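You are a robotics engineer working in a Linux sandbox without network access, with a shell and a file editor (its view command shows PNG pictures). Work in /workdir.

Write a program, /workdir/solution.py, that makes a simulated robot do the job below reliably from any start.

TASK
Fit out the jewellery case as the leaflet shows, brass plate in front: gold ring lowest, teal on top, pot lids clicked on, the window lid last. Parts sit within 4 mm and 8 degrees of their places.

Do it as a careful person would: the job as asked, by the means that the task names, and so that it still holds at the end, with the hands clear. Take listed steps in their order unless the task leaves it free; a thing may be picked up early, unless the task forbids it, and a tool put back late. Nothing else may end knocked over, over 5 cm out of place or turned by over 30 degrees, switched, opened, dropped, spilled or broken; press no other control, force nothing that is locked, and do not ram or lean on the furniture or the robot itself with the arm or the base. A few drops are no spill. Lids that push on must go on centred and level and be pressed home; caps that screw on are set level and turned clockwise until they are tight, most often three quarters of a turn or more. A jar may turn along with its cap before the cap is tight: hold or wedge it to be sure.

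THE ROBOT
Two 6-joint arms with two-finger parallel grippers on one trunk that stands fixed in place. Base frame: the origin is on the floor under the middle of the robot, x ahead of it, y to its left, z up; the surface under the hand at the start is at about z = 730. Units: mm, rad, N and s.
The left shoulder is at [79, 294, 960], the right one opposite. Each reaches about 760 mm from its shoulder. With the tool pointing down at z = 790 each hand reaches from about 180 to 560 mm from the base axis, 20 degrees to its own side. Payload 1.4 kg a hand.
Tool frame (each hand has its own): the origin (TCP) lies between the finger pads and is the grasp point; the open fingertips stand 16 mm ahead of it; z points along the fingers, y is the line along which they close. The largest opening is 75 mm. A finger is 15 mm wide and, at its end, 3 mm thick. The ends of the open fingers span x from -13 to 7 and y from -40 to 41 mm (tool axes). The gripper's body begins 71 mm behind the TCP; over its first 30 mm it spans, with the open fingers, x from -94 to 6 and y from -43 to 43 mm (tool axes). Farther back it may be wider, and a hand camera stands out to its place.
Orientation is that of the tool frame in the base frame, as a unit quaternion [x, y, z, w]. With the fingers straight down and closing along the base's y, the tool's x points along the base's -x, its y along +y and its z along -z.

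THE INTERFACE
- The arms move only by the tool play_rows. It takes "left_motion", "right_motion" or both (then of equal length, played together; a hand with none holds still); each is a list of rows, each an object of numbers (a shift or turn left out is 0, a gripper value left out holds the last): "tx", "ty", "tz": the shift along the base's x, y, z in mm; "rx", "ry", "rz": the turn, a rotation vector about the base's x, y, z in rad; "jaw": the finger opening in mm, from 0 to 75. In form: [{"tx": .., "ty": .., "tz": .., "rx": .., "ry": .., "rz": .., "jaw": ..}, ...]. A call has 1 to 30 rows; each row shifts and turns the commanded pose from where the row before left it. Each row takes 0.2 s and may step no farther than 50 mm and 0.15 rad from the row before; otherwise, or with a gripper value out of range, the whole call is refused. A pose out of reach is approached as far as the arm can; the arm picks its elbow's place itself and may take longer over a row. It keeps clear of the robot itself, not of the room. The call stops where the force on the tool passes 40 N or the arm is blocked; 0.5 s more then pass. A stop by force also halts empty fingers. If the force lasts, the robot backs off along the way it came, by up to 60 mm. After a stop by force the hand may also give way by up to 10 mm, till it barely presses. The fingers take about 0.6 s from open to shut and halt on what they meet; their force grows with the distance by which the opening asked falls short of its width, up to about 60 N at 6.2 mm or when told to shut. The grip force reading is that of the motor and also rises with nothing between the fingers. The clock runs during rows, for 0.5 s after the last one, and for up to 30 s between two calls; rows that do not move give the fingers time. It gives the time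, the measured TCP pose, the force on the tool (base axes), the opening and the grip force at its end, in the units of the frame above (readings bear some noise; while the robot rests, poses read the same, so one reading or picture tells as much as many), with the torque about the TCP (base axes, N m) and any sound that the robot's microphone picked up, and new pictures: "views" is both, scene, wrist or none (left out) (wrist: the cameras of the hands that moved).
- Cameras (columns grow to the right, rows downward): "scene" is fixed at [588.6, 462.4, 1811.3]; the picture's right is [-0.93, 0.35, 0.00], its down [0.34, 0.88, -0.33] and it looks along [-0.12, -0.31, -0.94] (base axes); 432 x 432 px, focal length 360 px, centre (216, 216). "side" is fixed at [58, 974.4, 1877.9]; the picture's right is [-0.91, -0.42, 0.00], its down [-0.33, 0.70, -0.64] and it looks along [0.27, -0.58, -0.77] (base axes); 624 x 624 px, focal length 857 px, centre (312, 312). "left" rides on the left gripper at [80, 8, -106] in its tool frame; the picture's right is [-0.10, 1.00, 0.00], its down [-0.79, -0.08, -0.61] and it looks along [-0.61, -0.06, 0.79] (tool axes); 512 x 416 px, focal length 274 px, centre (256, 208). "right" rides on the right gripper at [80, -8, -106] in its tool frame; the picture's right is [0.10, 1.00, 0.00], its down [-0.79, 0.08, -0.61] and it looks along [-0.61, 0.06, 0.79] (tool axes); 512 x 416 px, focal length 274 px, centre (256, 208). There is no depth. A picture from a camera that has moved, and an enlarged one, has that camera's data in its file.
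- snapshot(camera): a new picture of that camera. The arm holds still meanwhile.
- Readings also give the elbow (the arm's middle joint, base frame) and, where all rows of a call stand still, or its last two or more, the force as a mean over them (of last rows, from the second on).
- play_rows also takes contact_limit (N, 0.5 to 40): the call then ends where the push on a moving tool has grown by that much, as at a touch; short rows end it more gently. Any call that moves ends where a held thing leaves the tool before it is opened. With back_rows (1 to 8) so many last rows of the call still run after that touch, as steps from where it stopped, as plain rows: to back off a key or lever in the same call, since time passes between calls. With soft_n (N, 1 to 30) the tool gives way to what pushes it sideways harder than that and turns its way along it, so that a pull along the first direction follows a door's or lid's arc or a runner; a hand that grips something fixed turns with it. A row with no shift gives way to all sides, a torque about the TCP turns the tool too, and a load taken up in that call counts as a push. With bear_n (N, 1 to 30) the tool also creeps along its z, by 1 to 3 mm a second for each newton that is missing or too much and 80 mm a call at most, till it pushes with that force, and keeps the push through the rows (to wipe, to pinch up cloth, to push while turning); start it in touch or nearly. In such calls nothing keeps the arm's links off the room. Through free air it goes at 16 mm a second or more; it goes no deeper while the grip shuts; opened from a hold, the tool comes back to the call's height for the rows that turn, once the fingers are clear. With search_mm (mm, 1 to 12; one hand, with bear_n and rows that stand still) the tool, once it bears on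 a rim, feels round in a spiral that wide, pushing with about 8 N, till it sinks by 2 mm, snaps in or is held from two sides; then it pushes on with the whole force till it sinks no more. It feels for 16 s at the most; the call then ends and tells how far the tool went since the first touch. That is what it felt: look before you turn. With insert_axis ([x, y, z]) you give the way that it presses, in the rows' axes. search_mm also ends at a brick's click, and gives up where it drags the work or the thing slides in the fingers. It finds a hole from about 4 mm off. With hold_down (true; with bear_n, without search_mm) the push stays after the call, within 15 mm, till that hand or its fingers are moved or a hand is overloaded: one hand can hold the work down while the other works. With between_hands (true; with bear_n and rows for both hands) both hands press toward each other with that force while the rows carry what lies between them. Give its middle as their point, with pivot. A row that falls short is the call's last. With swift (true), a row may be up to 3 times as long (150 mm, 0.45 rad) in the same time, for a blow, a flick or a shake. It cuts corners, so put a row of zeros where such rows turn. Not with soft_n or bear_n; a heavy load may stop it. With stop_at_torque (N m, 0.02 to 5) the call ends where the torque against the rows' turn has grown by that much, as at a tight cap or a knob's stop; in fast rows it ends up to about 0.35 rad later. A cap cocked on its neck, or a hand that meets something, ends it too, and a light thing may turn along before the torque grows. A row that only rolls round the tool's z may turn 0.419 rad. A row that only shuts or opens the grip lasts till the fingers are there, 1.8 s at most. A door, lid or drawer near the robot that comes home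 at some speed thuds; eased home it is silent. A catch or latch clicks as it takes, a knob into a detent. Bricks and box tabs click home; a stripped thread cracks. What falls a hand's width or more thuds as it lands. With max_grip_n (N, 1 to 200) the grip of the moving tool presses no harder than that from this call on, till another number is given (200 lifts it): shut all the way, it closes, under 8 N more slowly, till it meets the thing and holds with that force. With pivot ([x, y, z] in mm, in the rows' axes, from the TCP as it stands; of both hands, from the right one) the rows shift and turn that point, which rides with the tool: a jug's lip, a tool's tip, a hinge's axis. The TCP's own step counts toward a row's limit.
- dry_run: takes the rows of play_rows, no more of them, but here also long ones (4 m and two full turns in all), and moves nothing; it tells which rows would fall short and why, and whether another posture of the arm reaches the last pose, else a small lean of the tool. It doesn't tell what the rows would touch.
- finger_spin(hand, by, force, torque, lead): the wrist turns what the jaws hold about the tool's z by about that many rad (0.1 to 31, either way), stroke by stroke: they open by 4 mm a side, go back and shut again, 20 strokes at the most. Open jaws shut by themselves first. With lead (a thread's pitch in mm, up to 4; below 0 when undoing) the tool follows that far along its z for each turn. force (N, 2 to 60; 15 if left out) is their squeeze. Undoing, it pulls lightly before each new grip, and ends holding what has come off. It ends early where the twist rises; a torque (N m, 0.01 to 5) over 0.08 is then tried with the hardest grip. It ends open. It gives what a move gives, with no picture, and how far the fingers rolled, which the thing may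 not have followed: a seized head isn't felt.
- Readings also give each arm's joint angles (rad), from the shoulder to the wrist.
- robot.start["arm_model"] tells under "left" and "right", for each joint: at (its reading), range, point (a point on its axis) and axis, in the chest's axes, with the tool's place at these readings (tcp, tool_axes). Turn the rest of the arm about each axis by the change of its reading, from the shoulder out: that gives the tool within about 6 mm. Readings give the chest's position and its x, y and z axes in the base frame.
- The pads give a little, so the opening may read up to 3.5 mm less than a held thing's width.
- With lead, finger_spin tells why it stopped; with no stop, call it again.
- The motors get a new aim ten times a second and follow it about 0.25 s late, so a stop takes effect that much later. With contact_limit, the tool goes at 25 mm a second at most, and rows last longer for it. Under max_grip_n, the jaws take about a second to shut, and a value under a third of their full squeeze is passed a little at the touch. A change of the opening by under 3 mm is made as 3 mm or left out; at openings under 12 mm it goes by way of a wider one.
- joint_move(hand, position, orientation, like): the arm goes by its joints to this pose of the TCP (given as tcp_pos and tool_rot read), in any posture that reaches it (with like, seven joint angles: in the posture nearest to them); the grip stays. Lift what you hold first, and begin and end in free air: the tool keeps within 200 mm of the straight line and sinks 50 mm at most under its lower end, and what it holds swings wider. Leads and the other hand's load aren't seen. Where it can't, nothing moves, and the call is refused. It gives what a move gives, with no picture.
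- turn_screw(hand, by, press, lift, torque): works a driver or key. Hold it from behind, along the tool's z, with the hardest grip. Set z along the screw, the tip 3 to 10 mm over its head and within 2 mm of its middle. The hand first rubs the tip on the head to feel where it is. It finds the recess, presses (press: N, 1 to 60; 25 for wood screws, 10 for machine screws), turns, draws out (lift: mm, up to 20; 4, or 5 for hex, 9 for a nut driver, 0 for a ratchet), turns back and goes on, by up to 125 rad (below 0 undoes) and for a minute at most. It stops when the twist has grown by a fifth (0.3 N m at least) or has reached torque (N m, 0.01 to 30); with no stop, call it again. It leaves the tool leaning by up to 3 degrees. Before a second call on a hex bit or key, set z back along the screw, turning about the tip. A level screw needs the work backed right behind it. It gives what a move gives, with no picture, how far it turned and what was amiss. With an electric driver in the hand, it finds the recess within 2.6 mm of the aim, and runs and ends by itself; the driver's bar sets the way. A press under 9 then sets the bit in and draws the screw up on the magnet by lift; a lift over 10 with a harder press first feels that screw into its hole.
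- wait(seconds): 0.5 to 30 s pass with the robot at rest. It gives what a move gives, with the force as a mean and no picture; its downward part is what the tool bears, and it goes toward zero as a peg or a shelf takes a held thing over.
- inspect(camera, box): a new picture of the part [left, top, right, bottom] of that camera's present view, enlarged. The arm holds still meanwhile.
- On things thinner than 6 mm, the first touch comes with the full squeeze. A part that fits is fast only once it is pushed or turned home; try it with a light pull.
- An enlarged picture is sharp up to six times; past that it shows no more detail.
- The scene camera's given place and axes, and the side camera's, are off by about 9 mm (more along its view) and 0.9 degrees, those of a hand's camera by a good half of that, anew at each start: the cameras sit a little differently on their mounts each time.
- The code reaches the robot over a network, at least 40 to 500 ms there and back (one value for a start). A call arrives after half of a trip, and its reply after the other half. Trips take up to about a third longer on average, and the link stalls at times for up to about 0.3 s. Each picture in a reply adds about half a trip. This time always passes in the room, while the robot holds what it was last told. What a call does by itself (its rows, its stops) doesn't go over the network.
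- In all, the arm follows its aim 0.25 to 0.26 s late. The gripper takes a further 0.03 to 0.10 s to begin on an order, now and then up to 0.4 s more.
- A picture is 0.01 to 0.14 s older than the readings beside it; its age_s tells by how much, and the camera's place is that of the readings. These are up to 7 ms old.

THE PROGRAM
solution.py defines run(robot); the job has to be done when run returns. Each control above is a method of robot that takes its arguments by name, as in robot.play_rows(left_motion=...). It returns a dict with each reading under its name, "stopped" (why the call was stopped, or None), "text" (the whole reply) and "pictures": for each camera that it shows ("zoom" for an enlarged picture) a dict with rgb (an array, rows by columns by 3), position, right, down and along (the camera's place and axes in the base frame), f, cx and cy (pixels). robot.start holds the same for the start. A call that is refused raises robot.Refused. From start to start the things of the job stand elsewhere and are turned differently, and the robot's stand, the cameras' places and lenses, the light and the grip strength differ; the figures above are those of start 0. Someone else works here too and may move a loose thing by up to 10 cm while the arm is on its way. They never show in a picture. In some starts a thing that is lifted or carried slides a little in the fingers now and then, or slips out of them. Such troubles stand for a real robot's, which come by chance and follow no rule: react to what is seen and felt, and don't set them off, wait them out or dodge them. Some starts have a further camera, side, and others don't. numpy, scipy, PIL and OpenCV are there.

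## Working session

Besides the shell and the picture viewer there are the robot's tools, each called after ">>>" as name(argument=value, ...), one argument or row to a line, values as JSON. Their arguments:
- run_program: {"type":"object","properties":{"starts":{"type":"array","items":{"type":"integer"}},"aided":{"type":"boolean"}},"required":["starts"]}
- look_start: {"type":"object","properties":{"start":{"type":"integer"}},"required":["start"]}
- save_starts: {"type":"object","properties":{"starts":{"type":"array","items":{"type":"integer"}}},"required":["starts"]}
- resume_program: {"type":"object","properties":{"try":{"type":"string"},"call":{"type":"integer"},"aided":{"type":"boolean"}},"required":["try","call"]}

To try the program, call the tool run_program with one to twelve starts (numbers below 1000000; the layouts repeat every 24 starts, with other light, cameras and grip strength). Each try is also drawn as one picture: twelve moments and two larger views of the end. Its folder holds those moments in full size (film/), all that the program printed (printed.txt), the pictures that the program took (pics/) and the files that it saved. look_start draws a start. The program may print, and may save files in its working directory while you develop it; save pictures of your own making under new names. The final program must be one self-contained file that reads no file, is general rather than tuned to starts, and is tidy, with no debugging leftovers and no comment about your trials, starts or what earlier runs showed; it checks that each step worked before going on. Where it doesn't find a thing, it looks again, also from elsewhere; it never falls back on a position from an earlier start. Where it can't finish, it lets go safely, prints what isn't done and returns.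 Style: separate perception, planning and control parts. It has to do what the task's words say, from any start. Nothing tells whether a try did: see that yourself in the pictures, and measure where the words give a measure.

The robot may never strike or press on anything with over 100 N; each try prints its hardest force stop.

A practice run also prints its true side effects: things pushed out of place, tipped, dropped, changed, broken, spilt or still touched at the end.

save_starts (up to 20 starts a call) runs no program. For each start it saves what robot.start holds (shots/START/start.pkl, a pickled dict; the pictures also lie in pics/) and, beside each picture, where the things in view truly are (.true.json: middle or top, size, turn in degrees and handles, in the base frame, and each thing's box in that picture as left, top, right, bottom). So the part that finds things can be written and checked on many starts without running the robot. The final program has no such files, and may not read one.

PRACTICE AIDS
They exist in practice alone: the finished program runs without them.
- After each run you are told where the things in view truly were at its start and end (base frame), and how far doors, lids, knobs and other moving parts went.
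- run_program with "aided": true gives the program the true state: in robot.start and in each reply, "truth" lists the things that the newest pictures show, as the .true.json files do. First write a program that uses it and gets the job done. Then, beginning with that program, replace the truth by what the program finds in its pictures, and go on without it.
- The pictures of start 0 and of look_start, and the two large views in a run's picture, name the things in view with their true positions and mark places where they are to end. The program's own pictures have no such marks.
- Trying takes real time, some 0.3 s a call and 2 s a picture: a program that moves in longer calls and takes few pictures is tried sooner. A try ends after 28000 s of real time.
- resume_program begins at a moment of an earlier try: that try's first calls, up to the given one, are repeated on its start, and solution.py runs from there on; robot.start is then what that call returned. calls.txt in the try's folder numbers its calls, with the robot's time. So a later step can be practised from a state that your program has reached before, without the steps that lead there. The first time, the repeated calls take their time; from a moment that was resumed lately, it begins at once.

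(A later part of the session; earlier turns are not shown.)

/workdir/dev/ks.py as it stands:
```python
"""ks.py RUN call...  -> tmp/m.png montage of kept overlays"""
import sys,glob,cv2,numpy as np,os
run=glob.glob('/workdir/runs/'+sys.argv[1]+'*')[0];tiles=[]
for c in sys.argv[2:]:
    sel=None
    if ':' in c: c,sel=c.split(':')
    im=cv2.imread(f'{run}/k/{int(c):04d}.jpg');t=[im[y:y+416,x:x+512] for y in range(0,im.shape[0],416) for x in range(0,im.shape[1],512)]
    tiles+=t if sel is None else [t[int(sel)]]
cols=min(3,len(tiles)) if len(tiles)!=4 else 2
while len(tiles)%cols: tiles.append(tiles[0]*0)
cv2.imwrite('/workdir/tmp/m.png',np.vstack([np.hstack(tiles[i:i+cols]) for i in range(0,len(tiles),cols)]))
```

View /workdir/tmp/m.png

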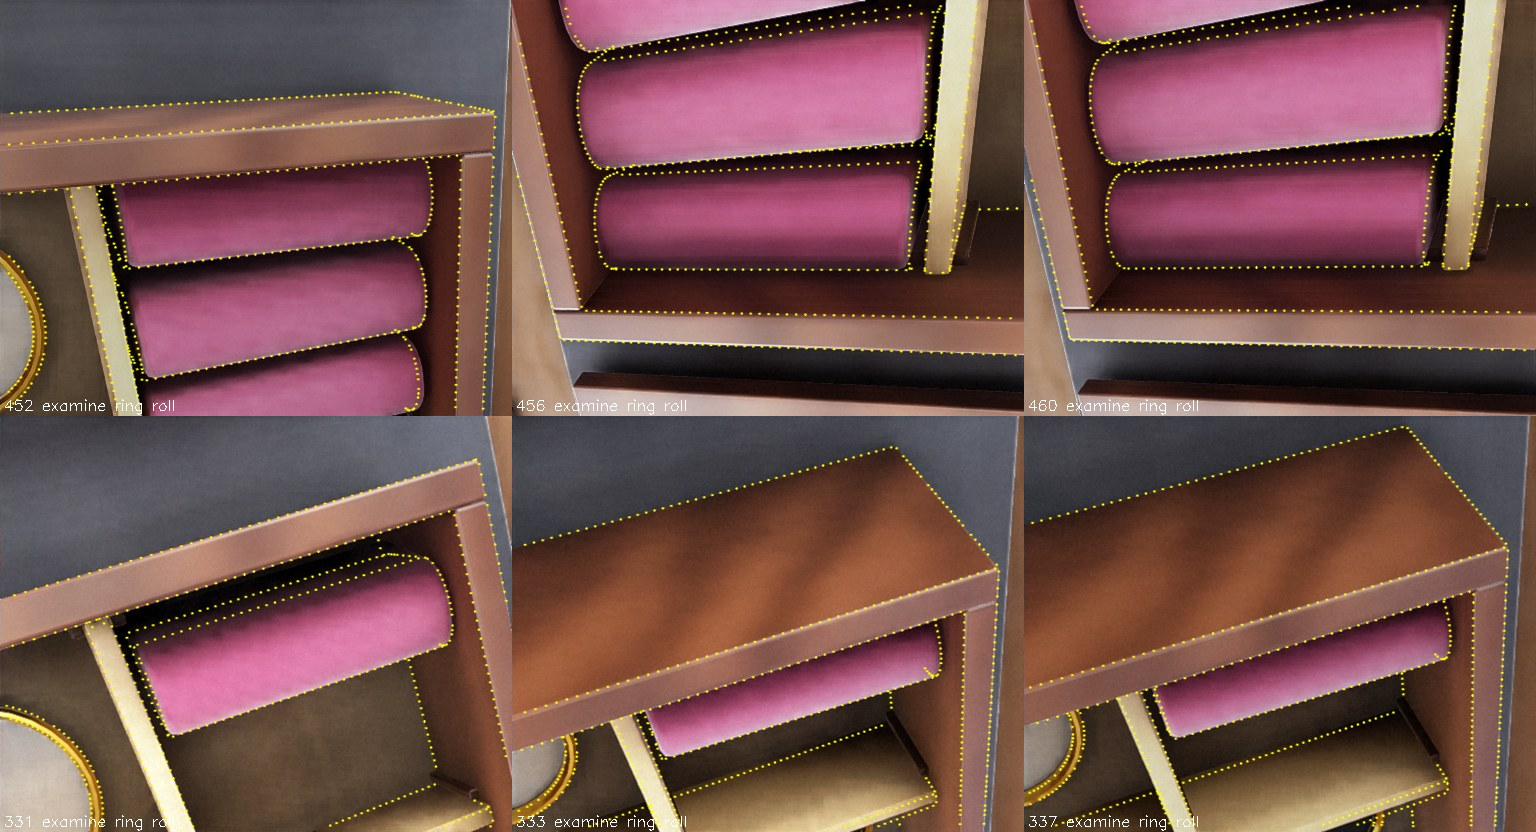

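```bash
cd /workdir && awk '/=== 12/{p=1} p' runs/034_start107/out.txt | grep -v -e ' case ' -e ' poise' | sed -n 1,150p | cut -c1-150
```

```text
740| === 12 red pot  sim 1478 real 2526 cpu 256
740|  plan red pot L w44 o64 s23/22 h0 t0 c0.9
741|   spot red pot 78 151 [ 2.2  0.6  1.0  0.6 -0.0 -0.4]
744|   spot red pot 70 255 [-0.1  1.2 -0.3 -0.2 -0.2  0.2]
745|    trim 1 [-1.2  0.2  0.5 -8.6  1.2 -2.4]
746|    sink 5.2 [  0.8  -1.2   2.8 -18.4  -9.4   6.2] 2.9
747|    sink -1.2 [ 0.5 -0.2  1.2 -9.0 -5.4  4.2] 2.2
748|   gap 42.4 of 44 28.5
752|   load 69 364 [ 0.2  0.0 -0.3  0.2 -4.5 -0.2] gap 42.4
752|   line up [  1.5  -0.3 -19.6   7.8  -2.2  -0.0]
756|    trim 2 [  2.9  -0.6   1.5   0.8  -7.5 -15.6]
758|   load 68 368 [-0.0  0.1  0.0 -2.5 -0.7  1.8] gap 42.4
758|   line up [ 3.0 -0.6  0.4 -1.1 -9.0  0.0]
761|    trim 2 [ 0.6  0.9  0.4  1.0 -1.1 -2.1]
762|    sink 35.9 [  1.1  -0.4   2.5  -6.8 -14.4  -7.8] 1.7
763|    sink 31.2 [-2.1  0.3 -2.3 -5.4 -9.7 -9.8] 2.2
764|    sink 24.3 [  1.1  -0.3  -0.1  -9.3 -27.5 -13.2] 2.3
765|    sink 18.2 [ -1.2   0.3  -0.9  -8.9 -25.6 -12.7] 2.7
766|    sink 11.5 [  0.6   0.0  -0.3  -5.4  -9.8 -12.5] 2.6
767|    sink 3.4 [  1.6  -0.1   1.0  -7.5 -18.1 -12.4] 2.9
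768|    sink 1.0 [ -0.9   0.8  -1.0  -4.6 -10.8 -15.2] 2.6
770|   load 68 259 [ 0.6 -0.2 -0.6  3.9  3.0 -2.9] gap 42.4
770|   GATE red pot 50 try 0 to 7.1: 7.1 7.4 [ 0.1 -0.7  7.1  0.2 16.5 -0.0]
773|   load 60 267 [ 0.4  0.0 -0.3  1.6  8.0 -1.2] gap 42.4
776|   load 61 271 [ 0.1  0.1 -0.1 -0.7 -0.6  0.5] gap 42.4
779|   swung -0.5 of 2.1 [ 0.5  0.2 -0.5  0.0 -0.7  0.0] 6.9
780|    sink 4.7 [ 0.2  0.1 -4.7  2.4  4.6 -0.0] 8.3
781|    sink 4.7 [ 0.2  0.1 -3.0  2.4  4.4 -0.0] 11.6
783|   load 74 153 [  -4.1    0.1    2.5   -4.1 -105.2    2.4] gap 42.4
783|   GATE red pot 3 try 0 to -1.0: 1.2 3.5 [   3.1   -0.7    1.2  -21.5 -105.7    0.2]
793|   load 65 274 [  1.2   0.4  -1.3 -10.1   6.8   5.5] gap 42.4
795|   swung 1.0 of 2.1 [-1.5 -0.9  1.0 -0.3  1.1 -0.0] 2.8
796|    sink 2.5 [-1.6 -0.2 -2.5 -0.6 64.3 -5.3] 1.8
797|    sink 2.7 [-2.6  0.3 -2.7 -6.6 29.7 -9.9] 2.1
798|    sink 2.9 [ -2.5   0.5  -2.9  -6.4  25.9 -13.1] 4.4
800|   load 69 210 [  2.1  -0.5  -1.6  17.6  64.1 -11.5] gap 42.0
800|   GATE red pot 3 try 1 to -1.0: 1.4 2.3 [-0.7 -0.3  1.4  4.1 45.0 -0.1]
805|   load 63 269 [ 0.3 -0.0 -0.2  1.2 -0.3 -0.8] gap 42.2
808|   swung -2.4 of 2.1 [-1.6 -0.1 -2.4  0.1 -0.2  0.0] 3.9
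810|   load 71 179 [  0.2   0.2  -0.9  -5.5 -18.9   3.5] gap 42.0
810|   GATE red pot 3 try 2 to -1.0: 4.5 5.6 [  0.0   0.6   4.5  -8.7 -47.4   0.1]
815|   load 67 277 [ -0.7   0.0   0.6  -0.5 -12.5   0.3] gap 42.0
818|   load 68 272 [-0.1  0.0  0.1 -0.3 -1.2  0.2] gap 42.0
821|   swung -2.7 of 2.1 [-3.2 -0.3 -2.7 -0.0  0.4  0.0] 6.9
823|   load 70 193 [ 0.7 -0.0 -0.8  0.6  6.9 -0.4] gap 42.0
823|   GATE red pot 3 try 3 to -1.0: 4.8 5.9 [  1.1  -0.3   4.8 -12.5 -52.0   0.1]
827|   load 70 287 [-0.6 -0.0  0.6  0.6 -9.4 -0.4] gap 42.0
832|   load 70 192 [ 0.5 -0.0 -0.5  2.3  9.9 -1.4] gap 42.0
835|   load 67 283 [ -0.6   0.1   0.6  -2.6 -10.3   1.5] gap 42.0
841|   load 67 277 [ 0.1 -0.0 -0.1  0.7  0.5 -0.4] gap 42.0
844|   swung -3.0 of 2.1 [-2.4 -0.1 -3.0  0.1  0.3 -0.0] 5.1
846|   load 69 191 [ 0.1 -0.0 -0.5  1.7 -1.0 -1.0] gap 42.0
846|   GATE red pot 3 try 4 to -1.0: 4.7 5.9 [  1.3  -0.5   4.7 -17.2 -54.3   0.1]
851|   load 67 276 [-0.4  0.0  0.4 -2.0 -9.1  1.2] gap 42.0
854|   swung -3.2 of 2.1 [-4.2  0.8 -3.2  0.1  0.4  0.0] 6.2
856|   load 70 208 [ 0.3 -0.2 -0.5  6.5  7.7 -3.8] gap 42.0
856|   GATE red pot 3 try 5 to -1.0: 4.9 6.0 [  1.9  -1.2   4.9 -22.1 -46.9  -0.0]
862|   load 67 291 [-0.6  0.1  0.5 -3.5 -9.4  2.0] gap 42.0
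865|   load 67 284 [ 0.0  0.0 -0.0 -0.1 -0.2  0.0] gap 42.0
868|   swung -2.9 of 2.1 [-2.8  1.0 -2.9  0.2  0.3  0.0] 6.2
870|   load 69 204 [ 0.7 -0.2 -0.7  7.3 12.2 -4.4] gap 42.0
870|   GATE red pot 3 try 6 to -1.0: 4.8 5.7 [  0.6  -1.1   4.8 -25.1 -37.5   0.0]
870| TROUBLE the red pot does not go in
874|   load 70 372 [ -2.3  -0.0   2.5  -4.9 -20.9   2.8] gap 42.0
874|   line up [ -0.4  -1.0 -15.0 -11.0  11.1   0.0]
878|    trim 2 [-0.4 -0.5 -0.8  0.2  2.9 19.6]
880|   load 70 370 [ 0.0  0.0 -0.1 -1.4 -0.8  0.8] gap 42.0
880|   line up [-1.5 -0.6 -4.2 -3.2  7.0 -0.0]
884|    trim 2 [ 1.2  0.0  0.7 -0.1 -2.8 23.2]
885|    sink 38.9 [ 0.2 -0.1 -0.8 -2.4 -9.0 26.5] 1.8
886|    sink 31.5 [ -0.1  -0.0   0.4  -3.9 -15.7  26.5] 1.9
887|    sink 23.0 [  0.2  -0.1   1.5  -6.0 -25.2  26.8] 3.4
888|    sink 17.1 [ -1.2   0.3  -1.1  -4.2 -23.4  -5.8] 1.0
889|    sink 10.9 [  0.2   0.1  -0.8  -0.4 -10.0  -8.2] 2.0
890|    sink 4.4 [  0.1   0.6  -0.5   1.1 -13.5 -16.7] 2.4
891|    sink -1.3 [  0.7   0.1   1.3  -1.2 -17.8 -17.1] 1.6
893|   load 69 268 [ 1.0  0.2 -1.0 -1.4  8.2  0.8] gap 42.0
893|   GATE red pot 50 try 0 to 7.1: 5.3 6.0 [-2.7 -0.8  5.3 -2.2 31.3 -0.0]
898|   load 67 271 [ -1.7  -0.1   1.8  -1.4 -11.4   0.8] gap 42.0
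902|   load 70 267 [-0.0 -0.1 -0.0  1.3 -0.4 -0.7] gap 42.0
906|   load 68 272 [-0.0  0.0  0.1 -0.4 -0.4  0.2] gap 42.0
910|   load 68 272 [-0.1 -0.0  0.1  0.9 -2.0 -0.5] gap 42.0
913|   swung -0.1 of 2.1 [-3.0  0.2 -0.1  0.0 -0.7 -0.0] 3.2
914|    sink 4.2 [-2.4  0.5 -4.2  3.5  9.9 -0.8] 6.8
915|    sink 3.9 [-2.1  0.5 -2.7  3.0  7.6 19.2] 6.0
917|   load 71 232 [ 0.6 -0.2  0.1  0.2 54.4 -0.1] gap 42.0
917|   GATE red pot 3 try 0 to -1.0: 1.4 2.5 [  1.3  -0.6   1.4 -15.4  48.3   0.0]
922|   load 66 256 [ 0.5  0.0 -0.5  2.5  2.6 -1.7] gap 42.0
925|   swung -1.6 of 2.1 [-1.9  0.2 -1.6  0.1 -0.1 -0.0] 2.6
927|   load 74 166 [ 0.2 -0.1 -0.0  7.4  4.3 -5.0] gap 42.0
927|   GATE red pot 3 try 1 to -1.0: 3.2 3.9 [  0.2  -0.4   3.2 -19.2 -30.4   0.1]
935|   load 66 272 [-0.2 -0.0  0.2 -4.6  8.2  3.2] gap 42.0
938|   swung -1.4 of 2.1 [-1.9 -1.1 -1.4  0.1 -0.4 -0.0] 4.6
940|   load 73 162 [ 0.4  0.0 -0.2  2.6  4.0 -1.8] gap 42.0
940|   GATE red pot 3 try 2 to -1.0: 3.0 3.4 [  0.1   0.8   3.0 -13.8 -14.6   0.1]
946|   load 69 276 [-0.1 -0.0  0.1 -3.5  5.7  2.5] gap 42.0
951|   load 67 265 [-0.0  0.1  0.0 -1.4 -0.3  1.0] gap 42.0
954|   swung -1.1 of 2.1 [-1.1 -0.6 -1.1  0.2 -0.8  0.0] 5.0
956|   load 74 166 [ 0.2  0.0 -0.2  3.7 -0.8 -2.6] gap 42.0
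956|   GATE red pot 3 try 3 to -1.0: 2.9 3.2 [ -0.2   0.5   2.9 -13.5  -2.4   0.1]
961|   load 70 278 [-0.5 -0.1  0.5 -2.4  1.5  1.7] gap 42.0
965|   load 65 264 [ 0.4  0.1 -0.4 -0.7  1.8  0.5] gap 42.0
970|   load 67 266 [ 0.3  0.1 -0.3 -0.3  1.8  0.2] gap 42.0
973|   swung -1.0 of 2.1 [-1.1  0.3 -1.0  0.4 -1.0 -0.0] 3.7
975|   load 75 174 [-0.6 -0.2  0.7 -1.4  6.0  1.0] gap 42.0
975|   GATE red pot 3 try 4 to -1.0: 2.2 2.7 [  0.9   0.0   2.2 -12.1  14.2   0.0]
983|   load 68 258 [ 0.4  0.1 -0.4 -3.0  5.3  2.2] gap 42.0
986|   swung -0.7 of 2.1 [-2.3  0.3 -0.7  0.2 -0.9 -0.0] 4.7
988|   load 74 170 [ 0.3 -0.1 -0.1  1.4 11.5 -1.1] gap 42.0
988|   GATE red pot 3 try 5 to -1.0: 2.3 2.8 [  0.2  -0.7   2.3 -12.1  13.8   0.0]
996|   load 64 258 [ 0.1  0.0 -0.1 -1.6  3.9  1.2] gap 42.0
1005|   load 71 200 [-0.2 -0.1  0.1  3.3 -0.8 -2.6] gap 42.0
1009|   load 68 263 [ 0.3  0.0 -0.4  0.8  5.4 -0.6] gap 42.0
1012|   swung -1.1 of 2.1 [-0.7  1.4 -1.1  0.4 -0.9 -0.0] 5.1
1014|   load 75 172 [-0.3  0.2  0.1 -7.3 -8.6  5.6] gap 42.0
1014|   GATE red pot 3 try 6 to -1.0: 2.6 3.0 [-1.1 -0.1  2.6 -1.6  5.6 -0.0]
1014| TROUBLE the red pot does not go in
1018|   load 64 372 [ 1.8  0.1 -2.1 -4.3 21.5  3.4] gap 42.0
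1018|   line up [ -0.5  -3.5 -19.5 -17.9   5.4   0.0]
1022|    trim 2 [ -0.9   0.2  -2.3  -1.0   5.5 -46.9]
1024|   load 62 375 [-0.1 -0.1  0.2  2.2  1.0 -1.8] gap 42.0
1024|   line up [-0.2 -0.1 -4.8 -5.8  0.8 -0.0]
1025|    trim 0 [-0.1 -0.1  0.8 -5.7  1.3 -0.0]
1026|    sink 37.2 [ 0.4  0.7  0.8  1.8 -3.5 11.0] 1.9
1027|    sink 31.8 [ 0.1 -0.0 -1.6  2.7 -1.2 19.4] 2.2
1028|    sink 23.2 [ 1.0 -0.5  1.6  2.5 -9.0 27.9] 2.5
1029|    sink 16.1 [  1.0  -0.6   0.0   2.4 -13.9  34.0] 3.6
1030|    sink 10.5 [-2.2 -0.3 -1.4  5.4 -3.5 45.9] 2.3
1031|    sink 1.4 [  3.0   0.0   2.2   9.0 -19.2  61.1] 2.4
1032|    sink -0.3 [  0.8   0.3   0.3   8.4 -16.4  45.0] 1.6
1034|   load 68 291 [ -1.1  -0.1   1.2   6.0 -16.4  -4.7] gap 42.0
1034|   GATE red pot 50 try 0 to 7.1: 5.0 5.7 [ -0.3  -1.7   5.0 -19.7  25.1  -0.0]
1041|   load 65 321 [ 1.0 -0.1 -1.1 -0.8  6.2  0.7] gap 42.0
1046|   load 70 288 [-1.2  0.1  1.4 -0.7 -7.8  0.5] gap 42.0
1051|   load 61 318 [ 1.9  0.2 -2.2 -2.4 11.9  1.9] gap 42.0
1059|   load 68 279 [-1.7 -0.2  2.1 -0.2  2.9  0.2] gap 42.0
1069|   load 67 281 [ 1.2 -0.2 -1.3  2.3  7.9 -1.9] gap 42.0
1071| CAP
1071| END sim 2020 real 3664 cpu 318
```

```bash
cd /workdir && python3 dev/ks.py 034_start107 776:1 783:1 800:1 810:1 917:1 956:1
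```

```text
(no output)
```

View /workdir/tmp/m.png

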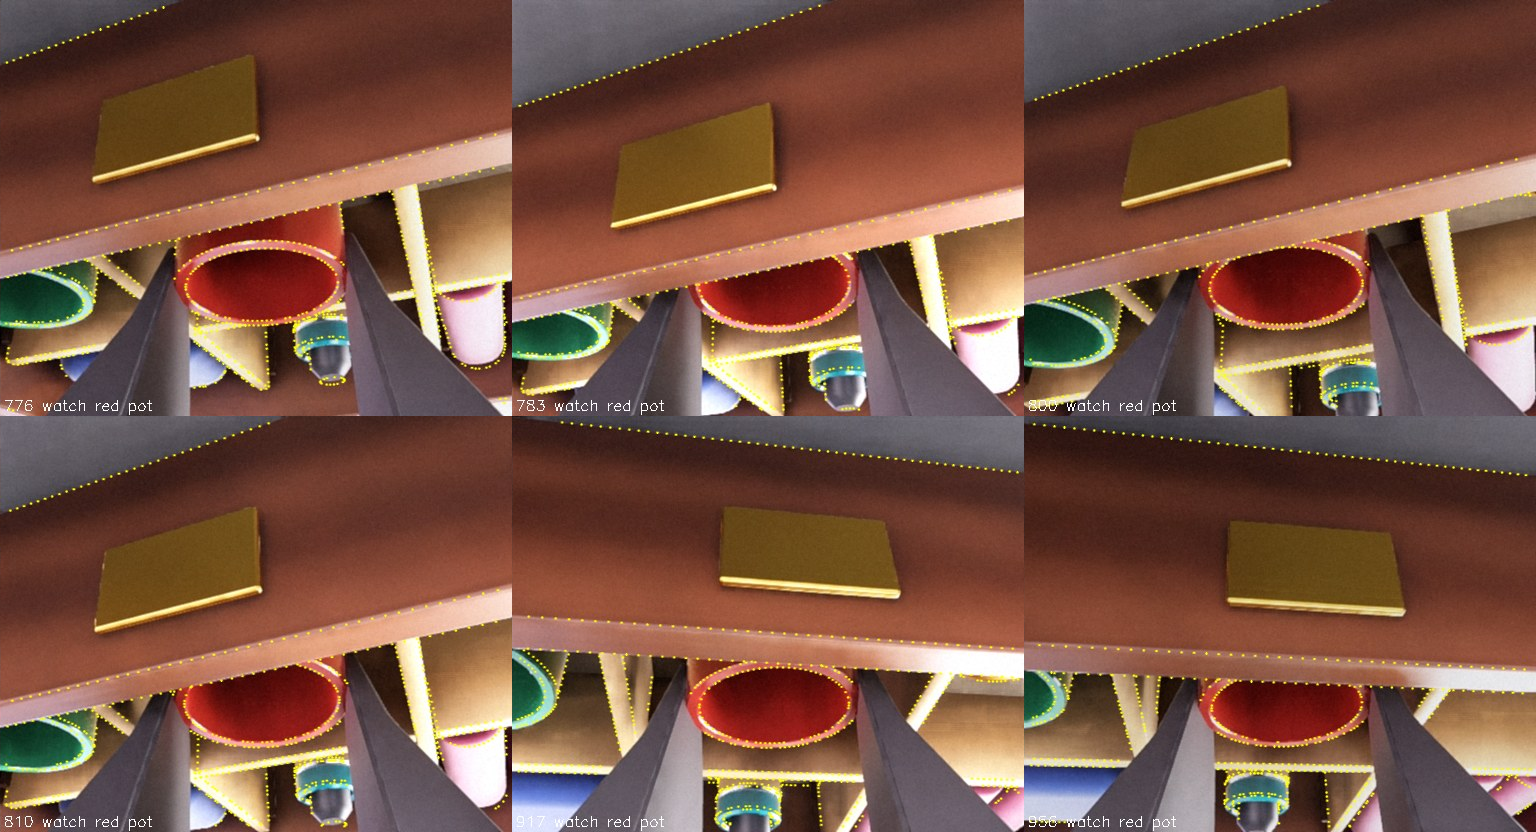

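```bash
cd /workdir && grep -l -e search_mm -e bear_n runs/*/solution.py dev/* dev/exp/* exp/* 2>/dev/null | head; ls exp dev; grep -e plan -e examine -e TROUBLE -e GATE -e '===' -e TEXT -e 'gap .* of' -e swung -e pressed runs/034_start109/out.txt | awk '/=== 11/{p=1} p' | cut -c1-150
```

```text
runs/015_start0/solution.py
dev/t3.py
dev:
data.py
dims.py
dims2.py
ed.py
f1.py
final.py
fing.py
fing2.py
harness.py
ks.py
lib.py
lint.py
mk.py
mk.sh
ov.py
plan24.py
rv.py
t1.py
t2.py
t3.py
v1.py
v2.py
v3.py
v4.py
xs.py

exp:
e1.py
e10.py
e11.py
e12.py
e13.py
e14.py
e15.py
e16.py
e17.py
e2.py
e3.py
e4.py
e5.py
e6.py
e7.py
e8.py
e9.py
fit0.py
fit1.py
fit2.py
g1.py
g2.py
kin.py
rect.py
832| === 11 green pot  sim 1747 real 2908 cpu 200
832|  plan green pot R w44 o64 s23/23 halt(405,65)t0 c4.9
847|   gap 42.1 of 44 29.1
850|  replan green pot R w44 o64 s22/23 halt(405,65)t0 c4.7
862|  plan green pot L w44 o64 s30/31 h0 t0 c1.4
871|   gap 42.9 of 44 29.3
889|   GATE green pot 50 try 0 to 7.1: 5.3 5.5 [ 1.0 -0.0  5.3  0.3 -6.2  0.0]
907|   swung -0.3 of 2.1 [-0.6  0.4 -0.3 -0.0 -0.8  0.0] 0.4
912|   GATE green pot 3 try 0 to -1.0: -1.3 -1.0 [ 2.2  0.1 -1.3  3.9 -8.3  0.0]
918|  examine green pot left 70 256 [-0.9  1.0  1.1 -0.3  0.7 -0.0]
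918| === 12 red pot  sim 1917 real 3178 cpu 215
918|  plan red pot R w44 o64 s7/8 halt(407,5)t0 c3.9
920|  plan red pot R w44 o64 s8/8 halt(407,5)t0 c3.7
930|   gap 42.1 of 44 29.6
944|  plan red pot L w44 o64 s15/15 h0 t0 c0.7
955|   gap 41.7 of 44 29.0
975|   GATE red pot 50 try 0 to 7.1: 5.6 6.0 [ -1.1   0.8   5.6 -20.2  -4.9  -0.1]
997|   swung -2.2 of 2.1 [-1.7  0.2 -2.2  0.4 -0.5 -0.0] 1.8
999|   GATE red pot 3 try 0 to -1.0: 4.9 5.5 [  1.3   0.7   4.9 -19.9 -10.8  -0.1]
1017|   swung -1.5 of 2.1 [-1.5 -0.0 -1.5  0.4 -0.4  0.0] 1.4
1019|   GATE red pot 3 try 1 to -1.0: 4.7 5.5 [  1.6  -1.5   4.7 -32.8 -15.1  -0.2]
1027|   swung -1.3 of 2.1 [-1.8  1.2 -1.3  0.5 -0.3  0.0] -0.5
1029|   GATE red pot 3 try 2 to -1.0: 4.5 5.3 [  1.2  -0.8   4.5 -30.9 -21.6  -0.3]
1047|   swung -2.5 of 2.1 [-2.4 -0.8 -2.5  0.4 -0.2 -0.0] 2.2
1049|   GATE red pot 3 try 3 to -1.0: 5.0 5.7 [  2.2   1.4   5.0 -20.2 -23.6  -0.0]
1056|   swung -1.4 of 2.1 [-0.9  0.5 -1.4  0.5 -0.3  0.0] 0.9
1058|   GATE red pot 3 try 4 to -1.0: 4.5 5.5 [  0.5  -0.5   4.5 -31.4 -24.8  -0.1]
1064|   swung -1.7 of 2.1 [-2.9 -0.2 -1.7  0.4 -0.0  0.0] 2.2
1066|   GATE red pot 3 try 5 to -1.0: 4.5 5.4 [  1.2  -0.2   4.5 -30.3 -28.7  -0.1]
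1072|   swung -1.4 of 2.1 [-1.3 -0.1 -1.4  0.4 -0.1  0.0] 1.3
1074|   GATE red pot 3 try 6 to -1.0: 4.4 5.6 [ -0.5   0.2   4.4 -35.0 -31.2  -0.1]
1074| TROUBLE the red pot does not go in
1096|   GATE red pot 50 try 0 to 7.1: 8.1 8.9 [-3.1  1.7  8.1 14.9 40.8 -0.2]
1149|   swung -1.0 of 2.1 [ 2.8  1.3 -1.0  0.4 -1.3  0.0] -0.4
1151|   GATE red pot 3 try 0 to -1.0: 6.6 7.1 [ 1.1 -1.0  6.6 -0.0 25.1 -0.1]
1191|   swung -2.0 of 2.1 [-3.5 -0.1 -2.0  0.1 -0.7 -0.0] 0.9
1193|   GATE red pot 3 try 1 to -1.0: 4.5 5.0 [ 2.3 -0.8  4.5 -6.9 -7.9  0.1]
1198|   swung 1.7 of 2.1 [-0.5  0.0  1.7  0.1 -0.8 -0.0] 1.1
1203|   GATE red pot 3 try 2 to -1.0: 0.9 1.0 [-0.8  0.6  0.9  3.0  8.8 -0.1]
1209|  examine red pot left 75 261 [-0.6  0.7  0.7  0.2  0.9 -0.0]
1209| === 13 white pot  sim 2421 real 4138 cpu 266
1209|  plan white pot R w44 o64 s15/15 halt(405,65)t0 c3.8
1220|   gap 42.1 of 44 30.0
1234|  plan white pot L w44 o64 s7/8 h0 t0 c0.6
1244|   gap 42.9 of 44 28.6
1265|   GATE white pot 50 try 0 to 7.1: 3.9 4.7 [ -2.3   0.9   3.9 -12.7 -30.4   0.1]
1276|   swung 2.3 of 2.1 [ 0.6 -0.1  2.3  0.2 -0.2  0.0] -0.3
1280|   GATE white pot 3 try 0 to -1.0: 0.4 1.2 [ -0.0  -0.2   0.4 -18.8 -26.5   0.1]
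1286|  examine white pot left 71 222 [ 0.0  0.4  0.2  0.6  0.4 -0.0]
1286| === 14 green pot lid  sim 2577 real 4395 cpu 275
1286|  plan green pot lid L w44 o64 s31/30 h0 t0 c3.1
1287|  plan green pot lid L w44 o64 s38/38 h0 t0 c3.3
1297| TROUBLE the fingers did not get down beside the green pot lid
1300|  plan green pot lid L w44 o64 s39/38 h0 t0 c3.5
1312|   gap 42.5 of 44 50.1
1348|   swung -1.3 of 4.0 [-2.0  3.1 -1.3  0.6 -0.1  0.0] 1.7
1351|   GATE green pot lid 6 try 0 to -1.0: 7.0 8.7 [  0.5  -0.9   7.0 -65.7 -62.3   0.1]
1375|   swung -1.0 of 4.0 [-2.6  4.5 -1.0  0.8 -0.1  0.0] 1.8
1378|   GATE green pot lid 6 try 1 to -1.0: 6.8 8.5 [  0.9  -1.5   6.8 -76.1 -54.7  -0.1]
1388|   swung -0.9 of 4.0 [-2.3  3.5 -0.9  0.8 -0.2  0.0] 2.4
1391|   GATE green pot lid 6 try 2 to -1.0: 6.6 8.3 [  0.7  -1.5   6.6 -85.0 -45.3  -0.2]
1422|   swung -1.9 of 4.0 [-2.0  1.2 -1.9  0.9  0.2 -0.0] 1.6
1425|   GATE green pot lid 6 try 3 to -1.0: 7.2 9.3 [  1.0  -0.5   7.2 -79.9 -70.5   0.5]
1435|   swung -1.3 of 4.0 [-1.1  3.3 -1.3  0.9  0.1  0.0] 0.5
1438|   GATE green pot lid 6 try 4 to -1.0: 7.2 9.3 [  0.6  -1.2   7.2 -88.9 -66.4   0.1]
1455|   swung -1.5 of 4.0 [-4.8  4.0 -1.5  1.0  0.3  0.0] 2.6
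1458|   GATE green pot lid 6 try 5 to -1.0: 7.1 9.2 [  2.2  -2.3   7.1 -94.3 -60.0  -0.1]
1466|   swung -1.5 of 4.0 [-1.8  0.8 -1.5 -0.1  0.1 -0.0] 2.2
1469|   GATE green pot lid 6 try 6 to -1.0: 7.6 9.3 [  0.8  -0.3   7.6 -38.3 -82.3   0.8]
1469| TROUBLE the green pot lid does not go in
1485|  plan green pot lid L w44 o64 s23/23 h0 t0 c1.8
1494|   gap 42.5 of 44 50.1
1511|   swung 2.8 of 4.0 [ 1.0 -0.4  2.8 -0.0 -0.3  0.0] 0.7
1517|   GATE green pot lid 6 try 0 to -1.0: 3.3 4.7 [  1.0  -0.2   3.3 -32.2 -67.0  -0.4]
1540|   swung -3.2 of 4.0 [-6.1 -0.5 -3.2 -0.1 -0.3 -0.0] 2.0
1543|   GATE green pot lid 6 try 1 to -1.0: 9.4 11.0 [  3.7  -2.3   9.4 -36.7 -82.1  -0.3]
1554|   swung -1.3 of 4.0 [-1.1 -1.9 -1.3 -0.3 -0.5 -0.0] 1.5
1557|   GATE green pot lid 6 try 2 to -1.0: 6.8 8.1 [ -0.3   0.5   6.8 -21.9 -62.5  -0.2]
1600|   swung -0.8 of 4.0 [ 0.0 -1.6 -0.8 -0.2 -0.9 -0.0] 1.5
1603|   GATE green pot lid 6 try 3 to -1.0: 6.7 7.6 [ -0.2   0.2   6.7 -21.4 -44.0  -0.2]
```

```bash
cd /workdir && python3 dev/xs.py 034_start109:999:y 034_start109:999:x 034_start109:1074:y 034_start107:823:y 034_start107:823:x 034_start107:956:x; awk -F'|' '$1>=975 && $1<=1030' runs/034_start109/out.txt | cut -c1-150; cat dev/t3.py | head -30
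```

```text
034_start109:999:y watch red pot 999 gap 41.7 finger clearance 7.4 at [-39.6  29.1  45. ] part [-38.4   0.6  10.9]
034_start109:999:x watch red pot 999 gap 41.7 finger clearance 7.4 at [-39.6  29.1  45. ] part [-38.4   0.6  10.9]
034_start109:1074:y watch red pot 1074 gap 41.7 finger clearance 7.2 at [-41.2  29.   43.8] part [-40.2   0.2  10.4]
034_start107:823:y watch red pot 823 gap 42.0 finger clearance 8.3 at [-32.3 -27.9  42.3] part [-38.6  -0.3  10.8]
034_start107:823:x watch red pot 823 gap 42.0 finger clearance 8.3 at [-32.3 -27.9  42.3] part [-38.6  -0.3  10.8]
034_start107:956:x watch red pot 956 gap 42.0 finger clearance 8.0 at [-36.1  27.5  41.8] part [-40.    0.4   8.9]
975|   case 64 1574 [-0.5 -0.2  0.7 -1.3 -0.2  3.9]
975|   load 76 277 [ 0.9 -0.0 -1.0  1.4  9.2 -0.7] gap 41.7
975|   GATE red pot 50 try 0 to 7.1: 5.6 6.0 [ -1.1   0.8   5.6 -20.2  -4.9  -0.1]
975|    poise [ 2.9 -0.6  0.0  0.4 -0.7  0.0] 1.6
976|    poise [-3.3  0.3  0.0  0.4 -0.3  0.0] 0.5
977|    poise [ 1.4  0.5  0.0  0.4 -0.6  0.0] 0.9
978|    poise [-4.3  0.1  0.0  0.4 -0.3  0.0] 0.4
979|    poise [ 0.7  0.1  0.0  0.4 -0.6  0.0] 0.8
981|   case 64 1598 [-0.2 -1.1  0.1 -4.2  0.3 -1.7]
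981|   load 75 285 [ 0.1 -0.0 -0.1 -0.4 -0.5  0.2] gap 41.7
981|    poise [ 0.9 -1.5  0.0  0.3 -0.6  0.0] 0.9
982|    poise [ 0.9  0.1  0.0  0.4 -0.6  0.0] 0.8
984|   case 64 1633 [-0.0  1.4 -0.4  6.3 -0.5  2.0]
984|   load 76 289 [-0.0 -0.0  0.0  0.5 -0.1 -0.2] gap 41.7
984|    poise [ 0.5  2.0  0.0  0.5 -0.6  0.0] 0.4
985|    poise [ 0.2  1.0  0.0  0.5 -0.6 -0.0] 0.1
986|    poise [ 0.3  0.1  0.0  0.4 -0.6 -0.0] 0.0
988|   case 64 1654 [-0.4 -1.3  0.1 -5.4  1.7 -2.0]
988|   load 75 289 [ 0.0 -0.0 -0.0  0.4 -0.2 -0.2] gap 41.7
988|    poise [ 0.3 -1.9  0.0  0.3 -0.6  0.0] 0.1
989|    poise [ 0.2 -0.0  0.0  0.4 -0.6  0.0] -0.0
991|   case 64 1634 [ 0.5  1.3 -0.1  5.8 -1.6  1.9]
991|   load 76 291 [-0.0  0.0  0.1 -0.2  0.4  0.1] gap 41.7
991|    poise [ 0.2  2.1  0.0  0.5 -0.6  0.0] -0.1
992|    poise [ 0.2  0.1  0.0  0.4 -0.6 -0.0] -0.2
994|   case 64 1652 [-0.3 -1.2  0.1 -5.3  1.1 -1.8]
994|   load 77 290 [ 0.0 -0.0 -0.0  0.1  0.3 -0.0] gap 41.7
997|   swung -2.2 of 2.1 [-1.7  0.2 -2.2  0.4 -0.5 -0.0] 1.8
999|   case 64 1593 [ 0.2 -0.1  0.1 -0.2 -0.6  0.1]
999|   load 76 285 [ 0.0  0.0 -0.0 -0.6  0.7  0.3] gap 41.7
999|   GATE red pot 3 try 0 to -1.0: 4.9 5.5 [  1.3   0.7   4.9 -19.9 -10.8  -0.1]
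999|    poise [-0.2 -1.8  0.0  0.3 -0.6  0.0] 2.2
1000|    poise [-0.3  0.0  0.0  0.4 -0.6  0.0] -1.2
1002|   case 63 1702 [ 0.2  1.1 -0.5  5.8 -0.3  1.8]
1002|   load 75 294 [-0.0 -0.1 -0.0  0.9 -1.5 -0.4] gap 41.7
1002|    poise [-0.3  1.8  0.0  0.5 -0.5  0.0] -1.8
1003|    poise [-0.2  0.3  0.0  0.5 -0.5 -0.0] -2.0
1005|   case 64 1715 [-0.5 -1.1  0.0 -5.3  1.5 -2.1]
1005|   load 76 294 [-0.0 -0.0  0.1  0.4  0.0 -0.2] gap 41.7
1005|    poise [-0.5 -1.5  0.0  0.4 -0.5  0.0] -1.8
1006|    poise [-0.8  0.0  0.0  0.4 -0.5  0.0] -2.2
1008|   case 64 1709 [ 0.6  1.1  0.2  4.9 -2.1  1.7]
1008|   load 75 294 [-0.0  0.0  0.0 -0.3 -0.8  0.1] gap 41.7
1008|    poise [-0.6  1.8  0.0  0.5 -0.5  0.0] -2.1
1009|    poise [-0.6 -0.1  0.0  0.4 -0.5 -0.0] -2.2
1011|   case 64 1702 [-0.1 -1.3  0.4 -4.9  0.7 -1.2]
1011|   load 75 295 [-0.0  0.0  0.1 -0.3 -0.1  0.1] gap 41.7
1011|    poise [-0.5 -2.0  0.0  0.3 -0.5  0.0] -1.8
1012|    poise [-0.3 -0.2  0.0  0.4 -0.5  0.0] -2.1
1014|   case 64 1725 [ 0.2  1.1  0.1  4.3 -1.2  1.2]
1014|   load 75 294 [ 0.0 -0.0 -0.0  0.2  0.4 -0.1] gap 41.7
1017|   swung -1.5 of 2.1 [-1.5 -0.0 -1.5  0.4 -0.4  0.0] 1.4
1019|   case 64 1584 [-0.6  0.1 -0.2  0.5  1.1  0.2]
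1019|   load 77 281 [-0.1  0.1 -0.1 -0.3 -4.9  0.1] gap 41.7
1019|   GATE red pot 3 try 1 to -1.0: 4.7 5.5 [  1.6  -1.5   4.7 -32.8 -15.1  -0.2]
1019|    poise [-1.6  1.4  0.0  0.5 -0.4  0.0] 2.4
1020|    poise [-0.7  0.4  0.0  0.5 -0.5  0.0] 1.8
1021|    poise [-0.7 -1.2  0.0  0.4 -0.5 -0.0] -4.1
1022|    poise [-0.4 -0.5  0.0  0.4 -0.5 -0.0] -4.1
1024|   case 63 1740 [ 0.3  0.6 -0.2  2.4  0.1  0.7]
1024|   load 74 302 [-0.2 -0.1  0.3  1.0 -2.0 -0.4] gap 41.7
1024|    poise [-0.6  0.6  0.0  0.5 -0.4  0.0] -4.2
1027|   swung -1.3 of 2.1 [-1.8  1.2 -1.3  0.5 -0.3  0.0] -0.5
1029|   case 63 1545 [-0.0 -0.3  0.1 -1.3 -0.6  0.1]
1029|   load 77 289 [-0.1  0.1 -0.2 -1.4 -7.9  0.6] gap 41.7
1029|   GATE red pot 3 try 2 to -1.0: 4.5 5.3 [  1.2  -0.8   4.5 -30.9 -21.6  -0.3]
1029|    poise [-0.9  0.5  0.0  0.4 -0.3  0.0] 2.7
1030|    poise [-0.1 -0.0  0.0  0.4 -0.3  0.0] -0.6

def lookout(hand, point, distance, yaws, leans, case=None):
    best=[]
    skin=Gripper(75).skin()
    for yaw,lean,side in grid(yaws,leans,[0,.25,-.25]):
        pose=aimed_at(hand,tool_axes(yaw+bearing(hand,point),lean,side),point,distance)
        q,room=hand.kinematics.solve(pose);body=apply(pose,skin)
        if room>.12 and body[:,2].min()>MAT+72 and pose[0,3]>170 and (case is None or (body[:,0]-case[0,3]-.25*(body[:,2]-MAT)).max()<95):
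            best.append((abs(yaw-yaws[0])+1.5*abs(lean-leans[0])+2*abs(side),q))
    return min(best,key=lambda t:t[0])[1] if best else None

def run(robot):
    out=open('out.txt','w');t0=time.time()
    def P(*x): print(*x,file=out,flush=True)
    hands=[Hand(robot,s) for s in('left','right')];L,R=hands;cals=[h.calibration for h in hands]
    log=[];truth={}
    def note(r):
        for t in r.get('truth') or []:
            truth[(t['name'],tuple(np.round(np.array(t['centre'][:2])/8)))]=t
    note(robot.start)
    def park(h):
        sg=1 if h is L else -1
        h.swing(h.kinematics.solve(shift([250,sg*560,1000])@tool_axes(sg*.9,.1))[0])
    def keep(tag,h,pic=None): log.append((tag,h.side,pic or h.picture,h.motor,h.slack,h.gap));note(h.reply)
    def zoom(tag,h,c,r):
        v=h.view();px=v.project(c+grid(*[[-r,r]]*3)*[1,1,.6]);lo=px.min(0).clip(0,v.size-20).astype(int);hi=px.max(0).clip(20,v.size).astype(int)
        keep(tag+' z',h,robot.inspect(camera=h.side,box=[*lo.tolist(),*hi.tolist()])['pictures']['zoom'])
    park(R)
    c=np.array([490,130,MAT+30])
    case=None
```

View /workdir/tmp/m.png

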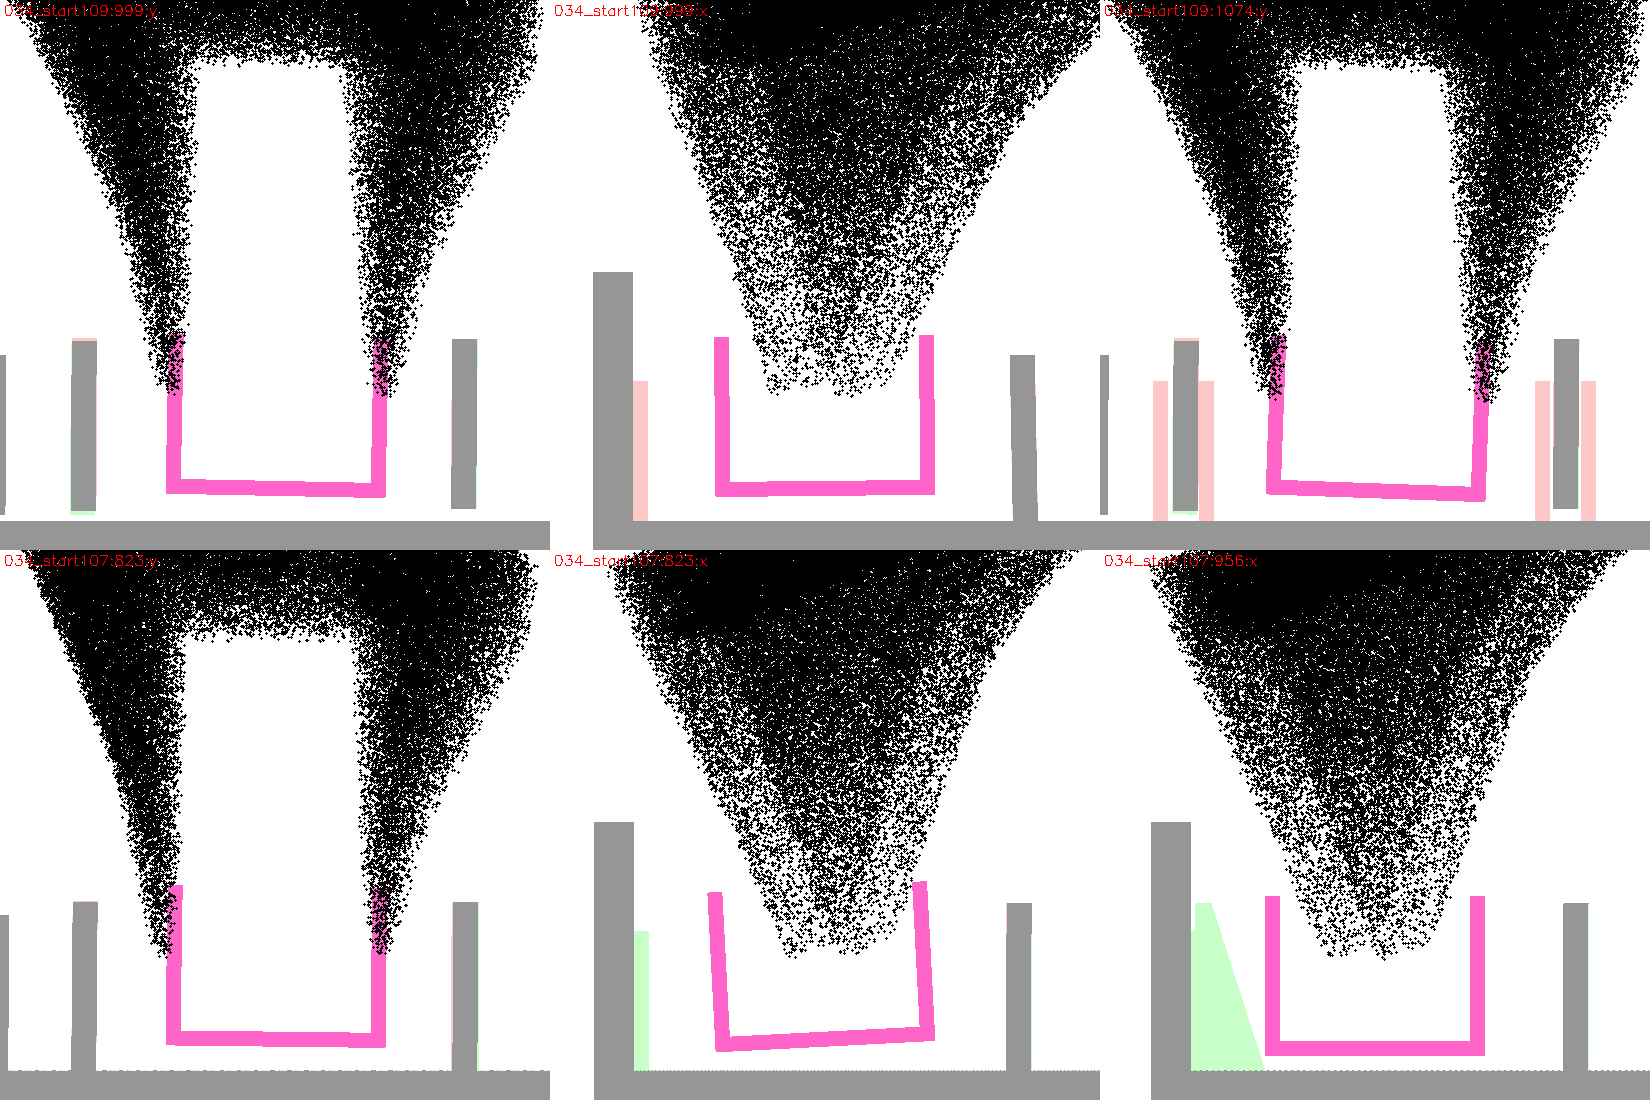

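```bash
cd /workdir && grep -n -e search_mm -e bear_n dev/t3.py runs/015_start0/solution.py | cut -c1-300; grep -n -i -e search -e bear -e felt -e sank runs/015_start0/out.txt runs/015_start0/calls.txt | head -20; cat dev/ed.py; cat src/00_base.py | sed -n 1,45p
```

```text
dev/t3.py:87:            raw([{}]*15,bear_n=12,insert_axis=[0,0,-1]);show('bear');raw([{}]*3);show('after');hover('h4');sync();h.follow(h.line(g),speed=12);hover('h5');h.follow(h.line(g),speed=12);show('at')
runs/015_start0/solution.py:929:            raw([{}]*15,bear_n=12,insert_axis=[0,0,-1]);show('bear');raw([{}]*3);show('after');hover('h4');sync();h.follow(h.line(g),speed=12);hover('h5');h.follow(h.line(g),speed=12);show('at')
runs/015_start0/out.txt:44:bear d [-0.4  0.2 -5.6  6.7  4.5  2.6] lag [ -4.5   3.2 -17.7 -13.3 -10.0  -7.8] F [-8.4  1.8 12.7] [-0.8  0.7 -0.5] 189.5 None
def edit(p,*pairs):
    p='/workdir/'+p;s=open(p).read()
    for a,b in pairs:
        if isinstance(a,tuple):
            i=s.index(a[0]);j=s.index(a[1],i) if a[1] else len(s);s=s[:i]+b+s[j:]
        else:
            assert a in s,(p,a);s=s.replace(a,b)
    open(p,'w').write(s)
"""Fit out the jewellery case as its leaflet shows.

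Lengths are in mm and angles in rad; poses are 4 x 4 matrices in the base frame.
The parts of the program, in order: geometry, models of the things and of the arms,
perception, planning, control, and the job itself.
"""
import contextlib
import copy
import itertools
import re
from collections import namedtuple
from functools import cached_property, reduce

import cv2
import numpy as np
from scipy.ndimage import gaussian_filter1d
from scipy.optimize import least_squares
from scipy.spatial.transform import Rotation


class Trouble(Exception):
    """A step did not work out."""


class CaseLost(Trouble):
    """The case was not seen where it was thought to be."""


class PotLifted(Trouble):
    """A lid that was taken off its pot has brought the pot along."""


class OutOfReach(Trouble):
    """The robot would not go where it was told."""


# ============================================================================ geometry

X, Y, Z = np.eye(3)
DEG = np.pi / 180
norm = np.linalg.norm


def frame(rotation=np.eye(3), origin=(0, 0, 0)):
    pose = np.eye(4)
```

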